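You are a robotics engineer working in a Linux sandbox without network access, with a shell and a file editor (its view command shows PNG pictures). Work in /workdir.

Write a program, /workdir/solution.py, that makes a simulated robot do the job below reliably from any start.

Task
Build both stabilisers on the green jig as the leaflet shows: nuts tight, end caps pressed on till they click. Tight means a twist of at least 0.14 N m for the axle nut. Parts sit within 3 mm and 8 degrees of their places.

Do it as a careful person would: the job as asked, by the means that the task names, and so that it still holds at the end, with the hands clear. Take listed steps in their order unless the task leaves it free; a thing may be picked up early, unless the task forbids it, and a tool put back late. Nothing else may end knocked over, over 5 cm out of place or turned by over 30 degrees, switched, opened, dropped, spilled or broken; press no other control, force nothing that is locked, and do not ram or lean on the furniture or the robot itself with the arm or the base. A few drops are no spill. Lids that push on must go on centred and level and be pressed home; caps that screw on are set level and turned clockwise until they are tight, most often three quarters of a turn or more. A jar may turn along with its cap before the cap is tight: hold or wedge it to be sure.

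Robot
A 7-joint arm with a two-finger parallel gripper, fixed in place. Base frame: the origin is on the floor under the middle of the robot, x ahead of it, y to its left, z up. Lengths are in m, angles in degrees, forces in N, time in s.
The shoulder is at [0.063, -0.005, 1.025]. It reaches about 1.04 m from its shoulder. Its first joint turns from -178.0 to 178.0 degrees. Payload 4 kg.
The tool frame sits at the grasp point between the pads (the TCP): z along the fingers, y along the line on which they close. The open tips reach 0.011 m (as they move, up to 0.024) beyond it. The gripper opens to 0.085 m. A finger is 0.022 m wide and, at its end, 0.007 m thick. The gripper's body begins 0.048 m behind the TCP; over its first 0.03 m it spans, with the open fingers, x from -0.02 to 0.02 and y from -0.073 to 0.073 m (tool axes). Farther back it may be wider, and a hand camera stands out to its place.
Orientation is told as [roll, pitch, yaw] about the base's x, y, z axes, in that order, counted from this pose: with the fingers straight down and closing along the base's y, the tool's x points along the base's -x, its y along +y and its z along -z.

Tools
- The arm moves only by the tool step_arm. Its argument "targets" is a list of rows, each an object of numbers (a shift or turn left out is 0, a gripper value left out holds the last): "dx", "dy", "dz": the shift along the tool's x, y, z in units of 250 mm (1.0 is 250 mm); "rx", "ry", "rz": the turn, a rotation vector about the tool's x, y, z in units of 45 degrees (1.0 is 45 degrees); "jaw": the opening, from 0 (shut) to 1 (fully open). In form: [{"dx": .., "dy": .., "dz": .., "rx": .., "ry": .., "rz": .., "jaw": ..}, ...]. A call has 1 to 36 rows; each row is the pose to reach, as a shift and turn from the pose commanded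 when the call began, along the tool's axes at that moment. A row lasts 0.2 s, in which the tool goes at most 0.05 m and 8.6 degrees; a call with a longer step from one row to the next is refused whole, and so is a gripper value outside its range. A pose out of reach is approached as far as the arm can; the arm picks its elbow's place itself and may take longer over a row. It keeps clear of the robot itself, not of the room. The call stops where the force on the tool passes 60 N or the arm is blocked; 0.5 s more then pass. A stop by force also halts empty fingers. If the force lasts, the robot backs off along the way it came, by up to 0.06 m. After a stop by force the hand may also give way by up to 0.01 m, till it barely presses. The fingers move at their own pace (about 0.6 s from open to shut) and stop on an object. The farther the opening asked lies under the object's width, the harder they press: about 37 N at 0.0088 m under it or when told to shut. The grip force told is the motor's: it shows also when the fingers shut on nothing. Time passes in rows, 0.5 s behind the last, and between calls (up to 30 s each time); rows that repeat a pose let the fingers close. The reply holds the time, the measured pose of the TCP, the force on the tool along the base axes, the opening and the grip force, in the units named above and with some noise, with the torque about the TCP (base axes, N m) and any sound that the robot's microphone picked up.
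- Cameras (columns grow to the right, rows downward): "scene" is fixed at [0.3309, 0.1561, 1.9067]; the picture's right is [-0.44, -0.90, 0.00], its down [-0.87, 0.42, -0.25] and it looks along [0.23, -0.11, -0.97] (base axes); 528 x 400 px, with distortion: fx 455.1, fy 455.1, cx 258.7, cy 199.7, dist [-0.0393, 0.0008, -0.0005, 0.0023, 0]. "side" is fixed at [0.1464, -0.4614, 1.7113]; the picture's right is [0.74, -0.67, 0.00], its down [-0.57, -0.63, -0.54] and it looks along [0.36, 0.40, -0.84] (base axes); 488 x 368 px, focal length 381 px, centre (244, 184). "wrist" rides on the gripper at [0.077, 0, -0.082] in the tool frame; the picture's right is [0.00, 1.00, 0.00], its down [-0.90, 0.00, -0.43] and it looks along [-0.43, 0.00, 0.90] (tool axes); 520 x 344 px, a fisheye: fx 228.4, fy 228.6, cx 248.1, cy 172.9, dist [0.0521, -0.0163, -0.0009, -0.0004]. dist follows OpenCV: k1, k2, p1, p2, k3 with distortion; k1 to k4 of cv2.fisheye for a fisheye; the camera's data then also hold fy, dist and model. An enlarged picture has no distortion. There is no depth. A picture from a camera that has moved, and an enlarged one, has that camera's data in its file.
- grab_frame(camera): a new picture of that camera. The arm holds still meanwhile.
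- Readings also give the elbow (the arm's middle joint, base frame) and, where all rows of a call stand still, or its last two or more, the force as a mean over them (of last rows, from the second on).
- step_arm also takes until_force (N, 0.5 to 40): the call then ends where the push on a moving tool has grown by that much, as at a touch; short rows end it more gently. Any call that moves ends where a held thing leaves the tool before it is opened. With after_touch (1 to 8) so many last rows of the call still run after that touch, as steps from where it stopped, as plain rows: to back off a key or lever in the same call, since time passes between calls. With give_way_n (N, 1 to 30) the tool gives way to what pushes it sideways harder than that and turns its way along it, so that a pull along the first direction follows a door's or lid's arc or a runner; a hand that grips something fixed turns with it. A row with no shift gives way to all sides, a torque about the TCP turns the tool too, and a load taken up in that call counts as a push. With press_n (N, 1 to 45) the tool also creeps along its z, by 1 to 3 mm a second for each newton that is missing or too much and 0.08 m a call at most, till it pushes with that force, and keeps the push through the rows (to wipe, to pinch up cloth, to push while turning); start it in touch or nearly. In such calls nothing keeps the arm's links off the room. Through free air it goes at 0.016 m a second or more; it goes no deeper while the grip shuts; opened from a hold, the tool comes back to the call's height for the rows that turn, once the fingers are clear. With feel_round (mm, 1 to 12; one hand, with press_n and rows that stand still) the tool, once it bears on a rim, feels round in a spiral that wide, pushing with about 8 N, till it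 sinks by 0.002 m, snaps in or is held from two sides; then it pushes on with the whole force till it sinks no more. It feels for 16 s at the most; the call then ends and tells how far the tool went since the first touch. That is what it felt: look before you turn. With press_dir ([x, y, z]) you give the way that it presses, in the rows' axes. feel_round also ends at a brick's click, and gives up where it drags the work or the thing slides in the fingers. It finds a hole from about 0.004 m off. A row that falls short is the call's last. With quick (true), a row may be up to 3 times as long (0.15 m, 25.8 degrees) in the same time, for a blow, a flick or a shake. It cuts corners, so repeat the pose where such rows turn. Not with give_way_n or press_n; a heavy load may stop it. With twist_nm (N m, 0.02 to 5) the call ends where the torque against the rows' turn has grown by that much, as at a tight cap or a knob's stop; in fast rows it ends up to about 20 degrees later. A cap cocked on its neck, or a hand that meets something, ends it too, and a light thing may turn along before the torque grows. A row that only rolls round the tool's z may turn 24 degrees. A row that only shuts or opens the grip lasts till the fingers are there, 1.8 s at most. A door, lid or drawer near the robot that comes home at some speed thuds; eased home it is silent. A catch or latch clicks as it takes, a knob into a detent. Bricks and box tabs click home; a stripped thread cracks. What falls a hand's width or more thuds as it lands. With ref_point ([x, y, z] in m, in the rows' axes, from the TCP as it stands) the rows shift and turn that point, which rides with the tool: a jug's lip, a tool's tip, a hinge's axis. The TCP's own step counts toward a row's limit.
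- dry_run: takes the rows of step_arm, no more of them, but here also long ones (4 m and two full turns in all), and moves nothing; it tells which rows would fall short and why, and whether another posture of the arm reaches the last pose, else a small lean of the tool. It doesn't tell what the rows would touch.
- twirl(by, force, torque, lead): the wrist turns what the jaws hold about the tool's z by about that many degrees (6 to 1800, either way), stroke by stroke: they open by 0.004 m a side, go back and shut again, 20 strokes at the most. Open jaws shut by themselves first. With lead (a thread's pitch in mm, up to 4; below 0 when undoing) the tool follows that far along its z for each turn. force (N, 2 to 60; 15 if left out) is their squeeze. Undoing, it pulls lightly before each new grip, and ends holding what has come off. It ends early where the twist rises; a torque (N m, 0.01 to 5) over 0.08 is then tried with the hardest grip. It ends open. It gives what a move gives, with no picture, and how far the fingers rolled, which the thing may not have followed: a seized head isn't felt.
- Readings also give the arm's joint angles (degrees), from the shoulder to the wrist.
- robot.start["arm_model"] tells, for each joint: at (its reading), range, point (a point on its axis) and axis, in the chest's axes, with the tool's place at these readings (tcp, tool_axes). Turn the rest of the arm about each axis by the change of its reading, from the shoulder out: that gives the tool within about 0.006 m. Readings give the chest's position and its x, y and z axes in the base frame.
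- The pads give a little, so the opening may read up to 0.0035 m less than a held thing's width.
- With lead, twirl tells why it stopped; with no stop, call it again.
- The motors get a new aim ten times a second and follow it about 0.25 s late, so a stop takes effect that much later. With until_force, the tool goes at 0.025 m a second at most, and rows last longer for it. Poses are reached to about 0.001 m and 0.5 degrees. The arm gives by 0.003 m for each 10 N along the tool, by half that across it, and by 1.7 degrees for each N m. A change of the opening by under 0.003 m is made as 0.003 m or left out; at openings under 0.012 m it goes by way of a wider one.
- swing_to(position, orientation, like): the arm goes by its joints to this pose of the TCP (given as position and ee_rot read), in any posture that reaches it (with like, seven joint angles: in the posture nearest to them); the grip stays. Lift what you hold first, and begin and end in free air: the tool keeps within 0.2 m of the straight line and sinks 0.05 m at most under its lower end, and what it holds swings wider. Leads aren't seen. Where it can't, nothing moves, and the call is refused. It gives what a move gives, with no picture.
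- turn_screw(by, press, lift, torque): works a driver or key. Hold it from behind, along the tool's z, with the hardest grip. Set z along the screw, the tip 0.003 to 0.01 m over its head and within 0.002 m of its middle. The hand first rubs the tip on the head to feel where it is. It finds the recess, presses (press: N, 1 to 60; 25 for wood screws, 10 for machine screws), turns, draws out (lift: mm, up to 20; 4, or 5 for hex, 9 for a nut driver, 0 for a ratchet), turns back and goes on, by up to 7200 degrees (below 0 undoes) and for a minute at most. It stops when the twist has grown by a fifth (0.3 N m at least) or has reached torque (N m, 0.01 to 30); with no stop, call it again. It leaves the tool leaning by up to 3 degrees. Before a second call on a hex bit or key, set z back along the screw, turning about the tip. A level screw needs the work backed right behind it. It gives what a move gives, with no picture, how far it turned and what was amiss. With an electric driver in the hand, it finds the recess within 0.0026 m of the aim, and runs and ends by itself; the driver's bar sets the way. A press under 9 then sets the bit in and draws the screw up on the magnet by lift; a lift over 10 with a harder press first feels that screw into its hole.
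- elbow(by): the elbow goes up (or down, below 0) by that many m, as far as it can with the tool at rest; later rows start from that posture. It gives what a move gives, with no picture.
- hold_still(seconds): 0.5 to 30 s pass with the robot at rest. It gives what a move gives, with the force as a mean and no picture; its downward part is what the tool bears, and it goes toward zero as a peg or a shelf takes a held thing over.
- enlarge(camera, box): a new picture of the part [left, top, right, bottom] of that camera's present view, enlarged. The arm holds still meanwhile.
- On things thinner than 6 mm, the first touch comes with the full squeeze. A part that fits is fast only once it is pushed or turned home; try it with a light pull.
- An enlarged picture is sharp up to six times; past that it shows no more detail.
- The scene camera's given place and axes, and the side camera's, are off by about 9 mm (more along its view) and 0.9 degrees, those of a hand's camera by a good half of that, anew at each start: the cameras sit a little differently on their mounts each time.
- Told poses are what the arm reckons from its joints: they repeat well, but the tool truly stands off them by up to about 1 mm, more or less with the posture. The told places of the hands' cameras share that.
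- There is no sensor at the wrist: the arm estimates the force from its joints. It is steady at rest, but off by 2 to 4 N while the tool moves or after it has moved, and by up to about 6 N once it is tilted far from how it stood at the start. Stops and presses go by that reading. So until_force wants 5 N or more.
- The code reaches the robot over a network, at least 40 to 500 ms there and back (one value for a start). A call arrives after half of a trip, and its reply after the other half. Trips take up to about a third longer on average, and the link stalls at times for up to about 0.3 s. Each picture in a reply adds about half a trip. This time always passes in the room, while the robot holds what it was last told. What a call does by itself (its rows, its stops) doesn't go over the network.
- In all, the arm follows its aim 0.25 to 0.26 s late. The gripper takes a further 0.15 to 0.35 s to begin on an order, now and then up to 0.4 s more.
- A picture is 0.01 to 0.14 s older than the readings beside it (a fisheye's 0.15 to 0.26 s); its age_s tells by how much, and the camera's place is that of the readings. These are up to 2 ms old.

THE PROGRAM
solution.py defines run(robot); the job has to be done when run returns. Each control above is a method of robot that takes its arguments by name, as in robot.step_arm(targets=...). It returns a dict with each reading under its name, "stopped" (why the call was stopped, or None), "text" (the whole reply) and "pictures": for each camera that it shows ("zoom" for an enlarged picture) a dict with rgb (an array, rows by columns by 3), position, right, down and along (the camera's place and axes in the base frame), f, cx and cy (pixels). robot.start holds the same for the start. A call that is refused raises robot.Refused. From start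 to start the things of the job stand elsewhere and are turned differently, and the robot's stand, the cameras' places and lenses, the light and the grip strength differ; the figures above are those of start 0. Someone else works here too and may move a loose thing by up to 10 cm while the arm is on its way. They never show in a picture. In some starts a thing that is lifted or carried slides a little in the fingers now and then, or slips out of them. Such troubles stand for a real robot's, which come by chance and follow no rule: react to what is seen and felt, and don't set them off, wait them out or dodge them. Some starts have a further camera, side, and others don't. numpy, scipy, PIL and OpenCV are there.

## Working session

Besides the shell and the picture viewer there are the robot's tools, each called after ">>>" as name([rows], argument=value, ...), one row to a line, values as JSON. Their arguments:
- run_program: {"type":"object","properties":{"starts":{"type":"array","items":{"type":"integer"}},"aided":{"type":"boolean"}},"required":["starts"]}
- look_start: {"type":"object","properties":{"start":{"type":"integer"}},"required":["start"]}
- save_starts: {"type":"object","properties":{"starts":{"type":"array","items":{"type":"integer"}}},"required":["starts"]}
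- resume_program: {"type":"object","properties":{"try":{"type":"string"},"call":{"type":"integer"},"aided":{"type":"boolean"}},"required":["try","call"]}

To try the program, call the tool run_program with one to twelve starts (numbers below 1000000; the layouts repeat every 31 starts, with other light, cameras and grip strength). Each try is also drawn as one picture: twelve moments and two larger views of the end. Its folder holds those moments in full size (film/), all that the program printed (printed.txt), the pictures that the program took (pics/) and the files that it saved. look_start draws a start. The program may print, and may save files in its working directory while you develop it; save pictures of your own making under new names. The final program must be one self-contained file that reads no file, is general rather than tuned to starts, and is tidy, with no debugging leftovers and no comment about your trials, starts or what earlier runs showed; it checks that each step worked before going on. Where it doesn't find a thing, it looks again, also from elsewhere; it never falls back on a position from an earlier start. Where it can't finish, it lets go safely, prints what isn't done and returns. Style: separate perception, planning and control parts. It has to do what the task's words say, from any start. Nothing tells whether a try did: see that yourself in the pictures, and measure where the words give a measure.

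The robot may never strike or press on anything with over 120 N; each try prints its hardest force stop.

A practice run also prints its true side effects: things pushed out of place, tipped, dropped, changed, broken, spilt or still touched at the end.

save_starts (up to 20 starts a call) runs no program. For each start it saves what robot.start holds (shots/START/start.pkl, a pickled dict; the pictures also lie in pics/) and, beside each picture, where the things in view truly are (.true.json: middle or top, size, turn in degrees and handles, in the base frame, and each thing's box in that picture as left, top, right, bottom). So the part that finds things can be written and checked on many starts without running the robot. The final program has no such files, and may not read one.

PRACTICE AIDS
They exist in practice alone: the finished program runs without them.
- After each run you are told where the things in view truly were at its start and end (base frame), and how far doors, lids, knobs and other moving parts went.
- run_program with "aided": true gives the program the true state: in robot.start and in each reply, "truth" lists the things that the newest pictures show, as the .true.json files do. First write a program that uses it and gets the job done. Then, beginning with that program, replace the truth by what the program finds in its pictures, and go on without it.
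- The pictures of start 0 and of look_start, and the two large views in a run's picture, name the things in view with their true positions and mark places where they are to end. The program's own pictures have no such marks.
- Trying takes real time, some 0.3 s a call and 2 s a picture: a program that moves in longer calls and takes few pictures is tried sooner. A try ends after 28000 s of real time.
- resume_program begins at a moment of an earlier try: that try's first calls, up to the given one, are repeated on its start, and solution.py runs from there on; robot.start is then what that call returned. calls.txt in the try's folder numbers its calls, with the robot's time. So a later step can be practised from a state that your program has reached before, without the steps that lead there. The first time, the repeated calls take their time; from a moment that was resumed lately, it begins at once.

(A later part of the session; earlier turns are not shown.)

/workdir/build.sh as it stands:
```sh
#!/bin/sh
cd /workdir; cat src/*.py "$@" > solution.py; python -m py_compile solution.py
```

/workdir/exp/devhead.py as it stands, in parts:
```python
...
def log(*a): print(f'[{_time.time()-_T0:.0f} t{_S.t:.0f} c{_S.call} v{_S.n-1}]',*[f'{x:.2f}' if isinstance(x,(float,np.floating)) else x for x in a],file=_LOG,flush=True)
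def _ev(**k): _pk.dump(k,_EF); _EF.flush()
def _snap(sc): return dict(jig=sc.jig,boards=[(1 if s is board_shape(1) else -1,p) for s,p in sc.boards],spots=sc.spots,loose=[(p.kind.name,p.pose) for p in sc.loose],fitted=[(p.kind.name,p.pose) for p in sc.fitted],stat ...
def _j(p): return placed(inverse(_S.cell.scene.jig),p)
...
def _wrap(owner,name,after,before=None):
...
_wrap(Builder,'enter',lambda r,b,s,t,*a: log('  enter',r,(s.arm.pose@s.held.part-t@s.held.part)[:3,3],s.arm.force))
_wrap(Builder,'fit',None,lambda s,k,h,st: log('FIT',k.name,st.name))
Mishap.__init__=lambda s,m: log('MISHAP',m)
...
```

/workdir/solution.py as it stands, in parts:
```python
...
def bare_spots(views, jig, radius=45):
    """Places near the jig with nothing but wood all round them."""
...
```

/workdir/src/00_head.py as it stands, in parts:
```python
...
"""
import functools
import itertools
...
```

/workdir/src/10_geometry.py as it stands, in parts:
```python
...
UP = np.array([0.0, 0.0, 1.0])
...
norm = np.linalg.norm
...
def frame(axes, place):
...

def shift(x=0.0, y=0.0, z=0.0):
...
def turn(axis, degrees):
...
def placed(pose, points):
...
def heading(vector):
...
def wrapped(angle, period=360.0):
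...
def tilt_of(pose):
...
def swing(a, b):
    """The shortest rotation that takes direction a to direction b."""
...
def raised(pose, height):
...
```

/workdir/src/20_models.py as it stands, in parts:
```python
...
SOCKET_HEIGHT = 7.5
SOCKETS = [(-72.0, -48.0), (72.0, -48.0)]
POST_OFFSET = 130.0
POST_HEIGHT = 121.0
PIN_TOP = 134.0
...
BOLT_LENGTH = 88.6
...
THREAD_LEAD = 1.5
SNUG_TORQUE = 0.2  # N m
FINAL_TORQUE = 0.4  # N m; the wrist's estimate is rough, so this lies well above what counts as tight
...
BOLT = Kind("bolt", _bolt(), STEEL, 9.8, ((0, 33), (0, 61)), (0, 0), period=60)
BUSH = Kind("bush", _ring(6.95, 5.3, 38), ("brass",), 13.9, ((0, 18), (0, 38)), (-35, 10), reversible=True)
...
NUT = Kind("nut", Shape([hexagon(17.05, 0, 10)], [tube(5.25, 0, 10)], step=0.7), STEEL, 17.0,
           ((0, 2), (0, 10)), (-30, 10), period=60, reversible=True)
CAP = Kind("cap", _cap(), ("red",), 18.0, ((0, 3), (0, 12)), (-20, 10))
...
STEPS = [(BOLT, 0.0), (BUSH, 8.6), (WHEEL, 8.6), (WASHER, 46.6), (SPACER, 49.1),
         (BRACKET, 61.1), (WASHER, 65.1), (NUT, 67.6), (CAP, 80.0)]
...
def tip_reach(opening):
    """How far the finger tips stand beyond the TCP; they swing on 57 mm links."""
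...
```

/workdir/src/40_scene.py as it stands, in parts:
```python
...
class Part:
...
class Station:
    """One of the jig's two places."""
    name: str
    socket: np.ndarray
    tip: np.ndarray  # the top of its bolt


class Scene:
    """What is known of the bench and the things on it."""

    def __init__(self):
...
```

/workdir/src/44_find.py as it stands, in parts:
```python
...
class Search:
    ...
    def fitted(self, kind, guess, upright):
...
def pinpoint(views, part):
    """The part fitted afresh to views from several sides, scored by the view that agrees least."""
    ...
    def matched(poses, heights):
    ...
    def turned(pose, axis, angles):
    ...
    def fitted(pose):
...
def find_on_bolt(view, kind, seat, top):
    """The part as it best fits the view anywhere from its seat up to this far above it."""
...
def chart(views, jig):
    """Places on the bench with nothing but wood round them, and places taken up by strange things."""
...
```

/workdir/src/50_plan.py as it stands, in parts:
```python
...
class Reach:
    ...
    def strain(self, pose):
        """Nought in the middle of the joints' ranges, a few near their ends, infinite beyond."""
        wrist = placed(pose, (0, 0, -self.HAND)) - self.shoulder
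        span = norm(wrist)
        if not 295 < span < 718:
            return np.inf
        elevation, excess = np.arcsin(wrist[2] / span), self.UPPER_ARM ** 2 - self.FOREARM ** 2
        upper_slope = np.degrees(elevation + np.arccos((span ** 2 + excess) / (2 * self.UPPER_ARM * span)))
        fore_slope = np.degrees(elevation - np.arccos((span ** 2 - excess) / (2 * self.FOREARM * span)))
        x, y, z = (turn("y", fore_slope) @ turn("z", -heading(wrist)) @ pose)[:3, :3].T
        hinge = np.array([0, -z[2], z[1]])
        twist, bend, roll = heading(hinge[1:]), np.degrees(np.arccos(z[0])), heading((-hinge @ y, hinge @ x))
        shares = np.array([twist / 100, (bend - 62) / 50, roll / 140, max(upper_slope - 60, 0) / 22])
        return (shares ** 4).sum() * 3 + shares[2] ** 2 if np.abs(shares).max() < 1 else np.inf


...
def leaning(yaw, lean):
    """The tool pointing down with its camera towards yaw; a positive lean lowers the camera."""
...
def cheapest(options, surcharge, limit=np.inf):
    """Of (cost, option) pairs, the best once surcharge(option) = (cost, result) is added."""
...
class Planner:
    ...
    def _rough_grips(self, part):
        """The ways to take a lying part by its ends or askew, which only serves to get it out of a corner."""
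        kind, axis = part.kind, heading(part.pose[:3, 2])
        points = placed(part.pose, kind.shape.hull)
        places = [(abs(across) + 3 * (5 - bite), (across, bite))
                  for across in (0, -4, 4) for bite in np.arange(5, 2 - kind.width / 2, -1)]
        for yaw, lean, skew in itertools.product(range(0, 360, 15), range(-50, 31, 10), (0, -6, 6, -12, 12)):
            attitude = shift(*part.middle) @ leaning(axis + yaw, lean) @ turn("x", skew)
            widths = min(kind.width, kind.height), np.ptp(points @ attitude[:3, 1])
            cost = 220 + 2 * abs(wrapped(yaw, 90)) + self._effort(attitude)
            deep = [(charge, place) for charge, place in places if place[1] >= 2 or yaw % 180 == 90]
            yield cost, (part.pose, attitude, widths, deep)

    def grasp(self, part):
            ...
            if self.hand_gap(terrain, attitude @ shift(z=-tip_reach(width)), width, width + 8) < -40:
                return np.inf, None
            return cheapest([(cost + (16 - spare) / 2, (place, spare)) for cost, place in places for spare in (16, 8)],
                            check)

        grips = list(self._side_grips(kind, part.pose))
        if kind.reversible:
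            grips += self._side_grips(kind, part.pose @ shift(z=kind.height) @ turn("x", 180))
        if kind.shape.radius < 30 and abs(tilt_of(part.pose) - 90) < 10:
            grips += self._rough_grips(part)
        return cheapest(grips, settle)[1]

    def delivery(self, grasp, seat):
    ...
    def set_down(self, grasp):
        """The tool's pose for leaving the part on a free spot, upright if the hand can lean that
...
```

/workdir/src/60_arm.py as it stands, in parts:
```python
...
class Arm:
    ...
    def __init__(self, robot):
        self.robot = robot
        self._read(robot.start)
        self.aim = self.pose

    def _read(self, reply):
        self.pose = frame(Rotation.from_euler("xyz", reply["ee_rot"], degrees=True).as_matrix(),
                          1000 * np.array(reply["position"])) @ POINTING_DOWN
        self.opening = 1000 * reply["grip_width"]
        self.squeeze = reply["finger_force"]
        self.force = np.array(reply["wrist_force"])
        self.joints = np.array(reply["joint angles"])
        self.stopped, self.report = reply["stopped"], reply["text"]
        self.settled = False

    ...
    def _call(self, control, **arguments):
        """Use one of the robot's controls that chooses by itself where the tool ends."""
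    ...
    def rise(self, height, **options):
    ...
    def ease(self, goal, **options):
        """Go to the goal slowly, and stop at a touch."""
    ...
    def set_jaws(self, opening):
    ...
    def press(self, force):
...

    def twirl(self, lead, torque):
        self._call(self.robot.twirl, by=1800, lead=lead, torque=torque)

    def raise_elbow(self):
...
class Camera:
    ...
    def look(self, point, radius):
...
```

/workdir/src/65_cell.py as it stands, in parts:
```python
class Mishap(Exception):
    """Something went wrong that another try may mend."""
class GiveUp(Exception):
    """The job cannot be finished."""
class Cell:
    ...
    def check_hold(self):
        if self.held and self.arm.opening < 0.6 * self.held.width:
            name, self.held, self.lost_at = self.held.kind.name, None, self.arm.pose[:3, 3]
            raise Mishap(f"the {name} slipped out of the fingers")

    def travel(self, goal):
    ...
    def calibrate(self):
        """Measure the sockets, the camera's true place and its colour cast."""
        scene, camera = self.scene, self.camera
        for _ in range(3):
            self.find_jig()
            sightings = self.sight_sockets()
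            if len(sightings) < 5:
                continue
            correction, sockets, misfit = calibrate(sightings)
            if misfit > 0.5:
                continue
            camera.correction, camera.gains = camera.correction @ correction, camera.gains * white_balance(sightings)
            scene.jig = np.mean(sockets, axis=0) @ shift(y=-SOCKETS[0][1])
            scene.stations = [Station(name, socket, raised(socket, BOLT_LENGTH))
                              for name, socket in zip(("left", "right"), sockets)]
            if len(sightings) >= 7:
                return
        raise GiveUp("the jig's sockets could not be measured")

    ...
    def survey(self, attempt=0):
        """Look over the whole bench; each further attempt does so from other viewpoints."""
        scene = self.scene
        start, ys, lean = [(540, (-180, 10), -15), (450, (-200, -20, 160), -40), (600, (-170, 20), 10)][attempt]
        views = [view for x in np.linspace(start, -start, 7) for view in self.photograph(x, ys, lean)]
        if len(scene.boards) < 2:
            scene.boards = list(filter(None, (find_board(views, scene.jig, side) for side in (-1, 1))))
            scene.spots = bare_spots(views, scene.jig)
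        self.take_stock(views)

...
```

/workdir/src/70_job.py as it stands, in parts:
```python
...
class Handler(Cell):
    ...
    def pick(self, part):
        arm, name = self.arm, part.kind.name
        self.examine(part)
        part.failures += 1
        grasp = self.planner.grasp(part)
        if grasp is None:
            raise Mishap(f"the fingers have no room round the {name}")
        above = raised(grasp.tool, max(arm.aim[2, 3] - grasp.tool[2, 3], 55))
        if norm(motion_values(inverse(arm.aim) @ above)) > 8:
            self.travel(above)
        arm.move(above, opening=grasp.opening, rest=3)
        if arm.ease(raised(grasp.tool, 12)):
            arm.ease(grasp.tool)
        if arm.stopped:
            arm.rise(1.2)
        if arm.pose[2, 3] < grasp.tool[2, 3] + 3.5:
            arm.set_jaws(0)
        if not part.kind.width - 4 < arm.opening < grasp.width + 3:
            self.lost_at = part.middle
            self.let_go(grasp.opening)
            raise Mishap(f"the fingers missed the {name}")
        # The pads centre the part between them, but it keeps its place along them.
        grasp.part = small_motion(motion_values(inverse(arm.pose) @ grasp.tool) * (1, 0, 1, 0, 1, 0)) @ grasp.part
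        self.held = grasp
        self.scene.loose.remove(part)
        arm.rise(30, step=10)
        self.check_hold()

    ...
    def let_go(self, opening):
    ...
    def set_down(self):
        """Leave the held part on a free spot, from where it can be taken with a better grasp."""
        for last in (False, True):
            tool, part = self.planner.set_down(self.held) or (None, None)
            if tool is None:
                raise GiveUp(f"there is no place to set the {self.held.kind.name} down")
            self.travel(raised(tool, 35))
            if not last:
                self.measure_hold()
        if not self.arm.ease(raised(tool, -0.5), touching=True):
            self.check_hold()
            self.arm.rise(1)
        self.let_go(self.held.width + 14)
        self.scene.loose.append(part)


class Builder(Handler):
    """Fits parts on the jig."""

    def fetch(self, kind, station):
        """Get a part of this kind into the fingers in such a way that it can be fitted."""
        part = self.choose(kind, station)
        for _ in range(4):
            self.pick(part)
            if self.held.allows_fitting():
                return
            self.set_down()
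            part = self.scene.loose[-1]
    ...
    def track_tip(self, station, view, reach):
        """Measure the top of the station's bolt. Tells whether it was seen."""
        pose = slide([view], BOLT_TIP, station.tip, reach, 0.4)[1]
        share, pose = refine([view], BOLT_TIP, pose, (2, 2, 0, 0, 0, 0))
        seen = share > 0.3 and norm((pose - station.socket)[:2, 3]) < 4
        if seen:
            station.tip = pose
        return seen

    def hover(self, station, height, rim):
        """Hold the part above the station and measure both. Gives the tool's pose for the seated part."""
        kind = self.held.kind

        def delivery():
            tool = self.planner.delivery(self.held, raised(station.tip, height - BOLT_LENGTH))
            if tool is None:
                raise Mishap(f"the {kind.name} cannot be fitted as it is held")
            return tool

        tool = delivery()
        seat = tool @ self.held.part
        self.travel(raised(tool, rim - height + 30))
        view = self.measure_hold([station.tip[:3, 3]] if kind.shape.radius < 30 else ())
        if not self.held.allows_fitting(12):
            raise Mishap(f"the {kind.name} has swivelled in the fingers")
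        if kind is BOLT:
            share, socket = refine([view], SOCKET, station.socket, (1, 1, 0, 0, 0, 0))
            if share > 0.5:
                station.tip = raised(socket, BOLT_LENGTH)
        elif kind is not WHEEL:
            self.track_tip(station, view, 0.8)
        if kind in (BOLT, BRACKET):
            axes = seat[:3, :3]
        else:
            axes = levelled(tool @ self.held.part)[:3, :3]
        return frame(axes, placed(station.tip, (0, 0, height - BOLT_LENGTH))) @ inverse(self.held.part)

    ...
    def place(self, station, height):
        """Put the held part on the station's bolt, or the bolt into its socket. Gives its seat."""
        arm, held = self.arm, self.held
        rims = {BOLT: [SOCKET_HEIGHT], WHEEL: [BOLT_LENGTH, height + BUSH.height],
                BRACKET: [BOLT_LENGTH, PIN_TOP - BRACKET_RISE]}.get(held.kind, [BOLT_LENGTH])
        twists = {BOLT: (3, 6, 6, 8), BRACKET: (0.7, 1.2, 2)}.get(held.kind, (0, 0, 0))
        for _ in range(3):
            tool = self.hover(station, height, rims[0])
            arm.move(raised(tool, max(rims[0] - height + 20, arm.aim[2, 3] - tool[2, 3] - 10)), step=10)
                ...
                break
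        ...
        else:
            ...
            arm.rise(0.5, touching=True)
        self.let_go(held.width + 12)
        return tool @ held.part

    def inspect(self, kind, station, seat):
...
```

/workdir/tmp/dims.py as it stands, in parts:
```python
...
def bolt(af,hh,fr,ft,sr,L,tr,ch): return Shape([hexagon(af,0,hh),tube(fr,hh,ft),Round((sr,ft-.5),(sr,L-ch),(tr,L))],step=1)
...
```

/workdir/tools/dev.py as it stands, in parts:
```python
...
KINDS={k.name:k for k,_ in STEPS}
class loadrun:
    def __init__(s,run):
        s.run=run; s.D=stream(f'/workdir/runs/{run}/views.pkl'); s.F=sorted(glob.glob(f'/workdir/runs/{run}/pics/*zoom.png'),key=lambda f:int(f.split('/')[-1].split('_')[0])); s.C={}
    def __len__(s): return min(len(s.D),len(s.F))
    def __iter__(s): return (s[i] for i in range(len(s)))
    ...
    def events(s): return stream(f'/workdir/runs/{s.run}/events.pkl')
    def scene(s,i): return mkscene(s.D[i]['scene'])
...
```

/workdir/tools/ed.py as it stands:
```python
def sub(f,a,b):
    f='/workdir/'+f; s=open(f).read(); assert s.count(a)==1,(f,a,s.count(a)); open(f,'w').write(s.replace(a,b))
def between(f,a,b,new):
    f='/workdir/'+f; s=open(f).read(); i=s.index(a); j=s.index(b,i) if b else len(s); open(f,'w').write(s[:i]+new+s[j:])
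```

```bash
cd /workdir && python - <<'E'
exec(open('tools/ed.py').read())
f='src/50_plan.py'
sub(f,"if not 295 < span < 718:","if not 295 < span < 724:")
sub(f,'''        shares = np.array([twist / 100, (bend - 62) / 50, roll / 140, max(upper_slope - 60, 0) / 22])
''','''        shares = np.array([twist / 100, (bend - 62) / 50, roll / 150, max(upper_slope - 60, 0) / 22,
                           max(span - 660, 0) / 64])
''')
sub(f,'''        for yaw, lean, skew in itertools.product(range(0, 360, 15), range(-50, 31, 10), (0, -6, 6, -12, 12)):
''','''        yaws = [yaw for yaw in range(0, 360, 10) if abs(wrapped(yaw, 90)) <= 20]
        for yaw, lean, skew in itertools.product(yaws, range(-50, 31, 5), range(-12, 13, 3)):
''')
sub(f,"cost = 220 + 2 * abs(wrapped(yaw, 90))","cost = 2 * abs(wrapped(yaw, 90))")
sub(f,'''        if kind.shape.radius < 30 and abs(tilt_of(part.pose) - 90) < 10:
            grips += self._rough_grips(part)
        return cheapest(grips, settle)[1]
''','''        grasp = cheapest(grips, settle)[1]
        if grasp is None and kind.shape.radius < 30 and abs(tilt_of(part.pose) - 90) < 10:
            grasp = cheapest(self._rough_grips(part), settle)[1]
        return grasp
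''')
f='src/40_scene.py'
sub(f,'''    tip: np.ndarray  # the top of its bolt
''','''    tip: np.ndarray  # the top of its bolt
    served: bool = False  # whether the next part has been brought, so that it may be on already

    def seat(self, height):
        return raised(self.tip, height - BOLT_LENGTH)
''')
f='src/60_arm.py'
sub(f,'''        self.robot = robot
        self._read(robot.start)
''','''        self.robot = robot
        self.clicks = 0
        self._read(robot.start)
''')
sub(f,'''        self.stopped, self.report = reply["stopped"], reply["text"]
''','''        self.stopped = reply["stopped"] or ""
        self.clicks += any(line.startswith("heard") and "snap" in line for line in reply["text"].splitlines())
''')
sub(f,'''    def twirl(self, lead, torque):
        self._call(self.robot.twirl, by=1800, lead=lead, torque=torque)
''','''    def twirl(self, angle, torque):
        """Screw on what is between the jaws. Tells whether the twist rose to this torque."""
        self._call(self.robot.twirl, by=angle, lead=THREAD_LEAD, torque=torque)
        return "torque asked for" in self.stopped
''')
f='src/65_cell.py'
sub(f,"self.arm.opening < 0.6 * self.held.width","self.arm.opening < self.held.least")
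sub(f,"scene.spots = bare_spots(views, scene.jig)","scene.spots, scene.clutter = chart(views, scene.jig)")
f='src/70_job.py'
between(f,"        if arm.stopped:\n            arm.rise(1.2)","        # The pads centre",'''        if arm.stopped:
            self.planner.bumps.append(grasp.tool)
            arm.rise(1)
        if arm.pose[2, 3] < grasp.tool[2, 3] + 3.5:
            arm.set_jaws(grasp.closing)
        if not grasp.least < arm.opening < grasp.width + 3:
            self.lost_at = part.middle
            self.let_go(grasp.opening)
            raise Mishap(f"the fingers missed the {name}")
''')
sub(f,'''        self.scene.loose.append(part)


class Builder''','''        self.scene.loose.append(part)

    def stand_down(self):
        """Empty the hand, as gently as can still be done, and lift it clear."""
        with contextlib.suppress(Mishap, GiveUp, self.arm.robot.Refused):
            if self.held:
                self.set_down()
        if self.held:
            self.arm.ease(raised(self.arm.aim, self.scene.bench - self.arm.aim[2, 3]))
            self.let_go(self.held.opening)
        self.arm.rise(80)


class Builder''')
sub('src/00_head.py',"import functools","import contextlib\nimport functools")
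sub(f,"raised(station.tip, height - BOLT_LENGTH))","station.seat(height))")
sub(f,"placed(station.tip, (0, 0, height - BOLT_LENGTH))","station.seat(height)[:3, 3]")
sub(f,'''or the bolt into its socket. Gives its seat."""''','''or the bolt into its socket."""''')
between(f,"        return tool @ held.part\n",None,'''
    def over_bolt(self, station, height, yaws=range(0, 360, 20)):
        """The easiest pose with the tool pointing down the bolt and its TCP this high above the plate."""
        poses = [shift(*station.seat(height)[:3, 3]) @ leaning(yaw, 0) for yaw in yaws]
        return min(poses, key=self.reach.strain)

    def inspect(self, kind, height, station):
        """Look at the station. Gives the part on it and how far that stands above its seat."""
        seat = station.seat(height)
        self.travel(self.over_bolt(station, BOLT_LENGTH + 50 + 0.5 * kind.shape.radius))
        points = np.array([placed(seat, kind.shape.middle), station.tip[:3, 3]])
        view = self.camera.look(points.mean(0), kind.shape.radius + 0.3 * norm(points[1] - points[0]) + 8)
        if kind is not CAP:
            self.track_tip(station, view, 3)
        if kind is not BOLT:
            view.screens.append((BOLT.shape, station.seat(0)))
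        part = find_on_bolt(view, kind, seat, (SOCKET_HEIGHT if kind is BOLT else BOLT_LENGTH - height) + 2)
        proud = part.pose[2, 3] - seat[2, 3]
        if part.score < 0.38:
            station.served, self.lost_at = False, seat[:3, 3] if self.lost_at is None else self.lost_at
            raise Mishap(f"the {kind.name} is not on the jig")
        if proud > 5.5 + NUT.height * (kind is NUT):
            station.served = False
            self.scene.loose.append(part)
            raise Mishap(f"the {kind.name} is stuck above its seat")
        return part, proud

    def run_down(self, nut, height, station):
        """Screw the nut down and tighten it. Tells whether the twist rose."""
        arm = self.arm
        flats = heading(nut.pose[:3, 0]) + np.arange(30, 360, 60)
        grip = self.over_bolt(station, height + tip_reach(NUT.width) + 2.5, flats)
        to_go = nut.pose[2, 3] - station.seat(height)[2, 3]

        def twirl(lift, angle, torque):
            arm.ease(frame(swing(arm.aim[:3, 2], -UP) @ arm.aim[:3, :3], grip[:3, 3] + np.clip(lift, 0, 4) * UP))
            return arm.twirl(angle, torque)

        self.travel(raised(grip, 45))
        arm.set_jaws(NUT.width + 12)
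        for count in range(4):
            snug = twirl(to_go - 3.5 * count - 1, 1800, SNUG_TORQUE)
            if arm.stopped:
                break
        for _ in range(2 * snug):
            twirl(0, 30, FINAL_TORQUE)
        self.let_go(NUT.width + 12)
        return snug

    def tighten(self, nut, height, station):
        for _ in range(3):
            snug = self.run_down(nut, height, station)
            nut, proud = self.inspect(NUT, height, station)
            if snug and proud < 4:
                return
        raise GiveUp(f"the {station.name} nut could not be tightened")

    def click(self, height, station):
        """Press the cap home with the shut fingers."""
        arm = self.arm
        for force in (28, 36, 44):
            home = self.over_bolt(station, height + CAP.height + tip_reach(0))
            self.travel(raised(home, 35))
            arm.set_jaws(0)
            arm.ease(raised(home, -1))
            arm.press(force)
            arm.rise(35, step=15)
            self.inspect(CAP, height, station)
            if arm.clicks:
                return
        raise GiveUp(f"the {station.name} cap did not click home")

    def fit(self, kind, height, station):
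        if not station.served:
            self.fetch(kind, station)
            station.served, self.arm.clicks = True, 0
            self.place(station, height)
        part, _ = self.inspect(kind, height, station)
        if kind is NUT:
            self.tighten(part, height, station)
        elif kind is CAP:
            self.click(height, station)
        self.scene.fitted.append(Part(kind, station.seat(height)))
        station.served, self.lost_at = False, None


# ======================================================================================
# The job
# ======================================================================================

def persist(builder, action, *arguments, tries=12):
    """Do the action, beginning it again after each mishap."""
    for _ in range(tries):
        try:
            if builder.held:
                builder.set_down()
            return action(*arguments)
        except (Mishap, builder.arm.robot.Refused) as mishap:
            print(f"Trying again: {mishap}.")
    raise GiveUp("too many tries went wrong")


def run(robot):
    builder = Builder(robot)
    todo = [(kind, height, number) for kind, height in STEPS for number in range(len(SOCKETS))]
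    try:
        persist(builder, builder.calibrate)
        persist(builder, builder.survey)
        while todo:
            kind, height, number = todo[0]
            persist(builder, builder.fit, kind, height, builder.scene.stations[number])
            todo.pop(0)
        print("Both stabilisers are built.")
    except GiveUp as reason:
        print(f"Stopped, because {reason}.")
        print("Not done:", ", ".join(f"{STATION_NAMES[number]} {kind.name}" for kind, _, number in todo))
    builder.stand_down()
''')
sub(f,'''        """Measure the top of the station's bolt. Tells whether it was seen."""
''','''        """Measure the top of the station's bolt, which has some play."""
''')
sub(f,'''        seen = share > 0.3 and norm((pose - station.socket)[:2, 3]) < 4
        if seen:
            station.tip = pose
        return seen
''','''        if share > 0.3 and norm((pose - station.socket)[:2, 3]) < 3:
            station.tip = pose
''')
sub('src/20_models.py',"POST_OFFSET = 130.0\n",'STATION_NAMES = ["left", "right"]\nPOST_OFFSET = 130.0\n')
sub('src/65_cell.py','zip(("left", "right"), sockets)','zip(STATION_NAMES, sockets)')
f='exp/devhead.py'
sub(f,"spots=sc.spots,","spots=sc.spots,clutter=np.float32(sc.clutter),")
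sub(f,"_wrap(Builder,'fit',None","_wrap(Arm,'twirl',lambda r,b,s,a,t: log('  twirled',a,t,r))\n_wrap(Builder,'fit',None")
E
python tmp/t.py 45; ./build.sh exp/devhead.py; python - <<'E'
exec(open('/workdir/tools/dev.py').read())
for r,pat in (('012_start46','bolt'),('016_start44','cap')):
    V=loadrun(r); out=[]; t=time.time()
    for e in V.events():
        if e['what']=='pinpoint' and e['kind']==pat and e['views'][0] not in range(34,48):
            p=pinpoint([V[i] for i in e['views']],Part(KINDS[pat],e['guess'])); out.append(f"{e['views'][0]}: {e['score']:.2f}/{tilt_of(e['pose']):.0f}>{p.score:.2f}/{tilt_of(p.pose):.0f}")
    print(r,f'{time.time()-t:.0f}s',' '.join(out))
for r in ('012_start34','012_start40','012_start44'):
    V=loadrun(r); out=[]
    for i in [i for i,d in enumerate(V.D) if d['tag']=='inspect'][:2]:
        st=min(V.scene(i).stations,key=lambda s:norm((s.tip-V[i].tool)[:2,3])); p=find_on_bolt(V[i],BOLT,st.seat(0),9.5); out.append(f"{p.score:.2f}@{(p.pose-st.socket)[2,3]:.1f}")
    for e in V.events():
        if e['what']=='onbolt':
            v=V[e['views'][0]]; st=min(V.scene(v.n).stations,key=lambda s:norm((s.tip-e['guess'])[:2,3])); h=(e['guess']-st.socket)[2,3]; v.screens.append((BOLT.shape,st.seat(0)))
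            p=find_on_bolt(v,KINDS[e['kind']],st.seat(h),BOLT_LENGTH-h+2); out.append(f"{e['kind']} {p.score:.2f}@{(p.pose-st.socket)[2,3]-h:.1f}")
    print(r,*out)
E
```

```text
45 494 21s bush -10 | wheel -5 | washer -10 | spacer 180r(tool tilt 6 across -0 bite -6 tilt 97 at [ -20. -140.  -12.] fall 0.0) -60(tool tilt 30 across -0 bite 4 tilt 0 at [220. 100. -16.] fall 5.6) -15 | bracket -10 | bracket -10 | cap -60(tool tilt 31 across -0 bite 3 tilt 0 at [ -20. -160.  -13.] fall 4.6) 0
012_start46 24s 32: 0.45/60>0.45/60 48: 0.50/59>0.50/59 52: 0.27/84>0.29/81 52: 0.23/73>0.23/73 56: 0.42/77>0.42/77 56: 0.25/73>0.42/78 60: 0.52/95>0.52/95 64: 0.46/94>0.46/94 68: 0.47/95>0.47/95 74: 0.53/95>0.53/95 78: 0.50/93>0.50/93
016_start44 1s 2: 0.63/0>0.15/0 7: 0.53/0>0.15/0
012_start34 0.72@0.2 0.79@-1.3 bush 0.83@3.4 bush 0.83@1.3 wheel 0.84@1.5 wheel 0.83@1.3 washer 0.79@-0.1 washer 0.78@0.2 spacer 0.77@0.8 spacer 0.75@1.1 bracket 0.82@-1.4 bracket 0.80@-1.5 washer 0.80@0.1 washer 0.85@-0.3 nut 0.89@10.0 nut 0.80@9.1
012_start40 0.73@1.2 0.74@1.4 bush 0.83@4.2 bush 0.78@2.6 wheel 0.82@1.6 wheel 0.83@1.7 washer 0.78@0.2 washer 0.73@0.3 spacer 0.75@1.1 spacer 0.76@1.4 bracket 0.78@-0.8 bracket 0.76@-0.4 washer 0.83@-0.4 washer 0.83@0.6 nut 0.84@10.4 nut 0.84@10.6
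012_start44 0.74@0.5 0.79@-0.9 bush 0.79@3.5 bush 0.79@1.5 wheel 0.86@1.4 wheel 0.83@1.7 washer 0.81@-0.3 washer 0.83@0.3 spacer 0.76@1.1 spacer 0.74@0.8 bracket 0.80@-1.2 bracket 0.79@1.1 washer 0.84@0.7 washer 0.85@0.5 nut 0.82@10.4 nut 0.86@10.7
```

```bash
cd /workdir && ls runs/016_start44/pics | grep zoom.png | head -3; python - <<'E'
exec(open('tools/ed.py').read())
sub('src/70_job.py',"if proud > 5.5 + NUT.height * (kind is NUT):","if proud > {BUSH: 9, NUT: 15, CAP: 9}.get(kind, 4.5):")
sub('tools/dev.py',"; s.C={}\n","; s.C={}; s.F=s.F[max(len(s.F)-len(s.D),0):]\n")
exec(open('/workdir/tools/dev.py').read())
V=loadrun('016_start44')
for e in V.events():
    if e['what']=='pinpoint':
        for g in (e['guess'],e['guess']@shift(z=18)@turn('x',180)):
            p=pinpoint([V[i] for i in e['views']],Part(CAP,g)); print(f"{e['views'][0]}: {e['score']:.2f}/{tilt_of(e['pose']):.0f}>{p.score:.2f}/{tilt_of(p.pose):.0f}")
V=loadrun('012_start46'); E=[e for e in V.events() if e['what']=='pinpoint']; e=[e for e in E if e['views'][0]==52][0]; good=[e for e in E if e['views'][0]==56][0]['pose']
vs=[V[52],V[53]]; print(slide(vs,BOLT.shape,good,3,1.07)[0],placed(good,BOLT.shape.middle)-placed(e['guess'],BOLT.shape.middle),heading(good[:3,2]),heading(e['guess'][:3,2]))
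_s=slide; L=[]
def slide(*a):
    r=_s(*a); L.append((round(r[0],2),round(tilt_of(r[1])),round(heading(r[1][:3,2])),(placed(r[1],BOLT.shape.middle)-placed(good,BOLT.shape.middle)).round())); return r
pinpoint(vs,Part(BOLT,e['guess']))
for a,b in ((0,23),(23,128),(128,143),(143,248)): print(max(L[a:b],key=first))
E
```

```text
598_zoom.png
604_zoom.png
767_zoom.png
2: 0.63/0>0.63/0
2: 0.63/0>0.64/0
7: 0.53/0>0.53/0
7: 0.53/0>0.54/0
0.4430315752060703 [ 0.03 -0.23  6.14] 59.53142569310346 59.782694460079675
(np.float64(0.4), 90, 60, array([ 1.,  1., -6.]))
(np.float64(0.45), 83, 60, array([ 1.,  1., -3.]))
(np.float64(0.45), 83, 60, array([ 1.,  1., -3.]))
(np.float64(0.45), 83, 60, array([ 1.,  1., -3.]))
```

```bash
cd /workdir && python - <<'E'
exec(open('tools/ed.py').read())
f='src/44_find.py'
between(f,"    def matched(poses, heights):","    def turned(",'''    def matched(pose, heights):
        return max((slide(views, shape, raised(pose, z), 7 + 0.4 * abs(z), grain) for z in heights), key=first)

''')
between(f,"    guesses = [matched([pose]","    return max(map(fitted",'''    flips = turned(part.pose, "y", (0, 180) if kind is CAP else (0,))
    guesses = [matched(pose, range(-24, 43, 3))[1] for pose in flips]
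    if tilt_of(part.pose) > 3:
        angles = np.arange(-7, 8) * min(150 / shape.radius, 6)
        headed = max((matched(pose, [0]) for pose in turned(guesses[0], "z", angles)), key=first)[1]
        tipped = [matched(pose, range(-12, 13, 3)) for pose in turned(headed, "y", angles)]
        guesses += [pose for _, pose in sorted(tipped, key=first)[-6:]]
''')
exec(open('/workdir/tools/dev.py').read())
for r,pat in (('012_start46','bolt'),):
    V=loadrun(r); out=[]; t=time.time()
    for e in V.events():
        if e['what']=='pinpoint' and e['kind']==pat and e['views'][0] not in range(34,48):
            p=pinpoint([V[i] for i in e['views']],Part(KINDS[pat],e['guess'])); out.append(f"{e['views'][0]}: {e['score']:.2f}/{tilt_of(e['pose']):.0f}>{p.score:.2f}/{tilt_of(p.pose):.0f}")
    print(r,f'{time.time()-t:.0f}s',' '.join(out))
E
./build.sh exp/devhead.py; cat > tools/sum.sh <<'E'
#!/bin/bash
# sum.sh NNN : one block per start with mishaps
for d in /workdir/runs/$1_*; do r=$(basename $d); s=${r#*start}; echo "== $r L$((s%31)) grip $(grep -m1 -o 'picked.* op [0-9.]* [0-9.]*' $d/log.txt | awk '{print $NF}') wiggles $(grep -c wiggle $d/log.txt) snaps $(grep -c snap $d/log.txt) stagings $(grep -c 'set down' $d/log.txt) $(tail -1 $d/log.txt)"; grep -h "MISHAP\|GIVEUP\|CRASH\|crack" $d/log.txt | sed -E 's/^\[[0-9]+ t[0-9]+ /[/; s/MISHAP the //; s/ out of the fingers//' | head -${2:-14} | tr '\n' ';'; echo; grep -h -i "refus\|Error" $d/printed.txt | head -3; done
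E
chmod +x tools/sum.sh
```

```text
012_start46 33s 32: 0.45/60>0.50/58 48: 0.50/59>0.50/59 52: 0.27/84>0.39/77 52: 0.23/73>0.39/77 56: 0.42/77>0.42/77 56: 0.25/73>0.42/77 60: 0.52/95>0.52/96 64: 0.46/94>0.46/94 68: 0.47/95>0.47/95 74: 0.53/95>0.55/94 78: 0.50/93>0.50/93
```

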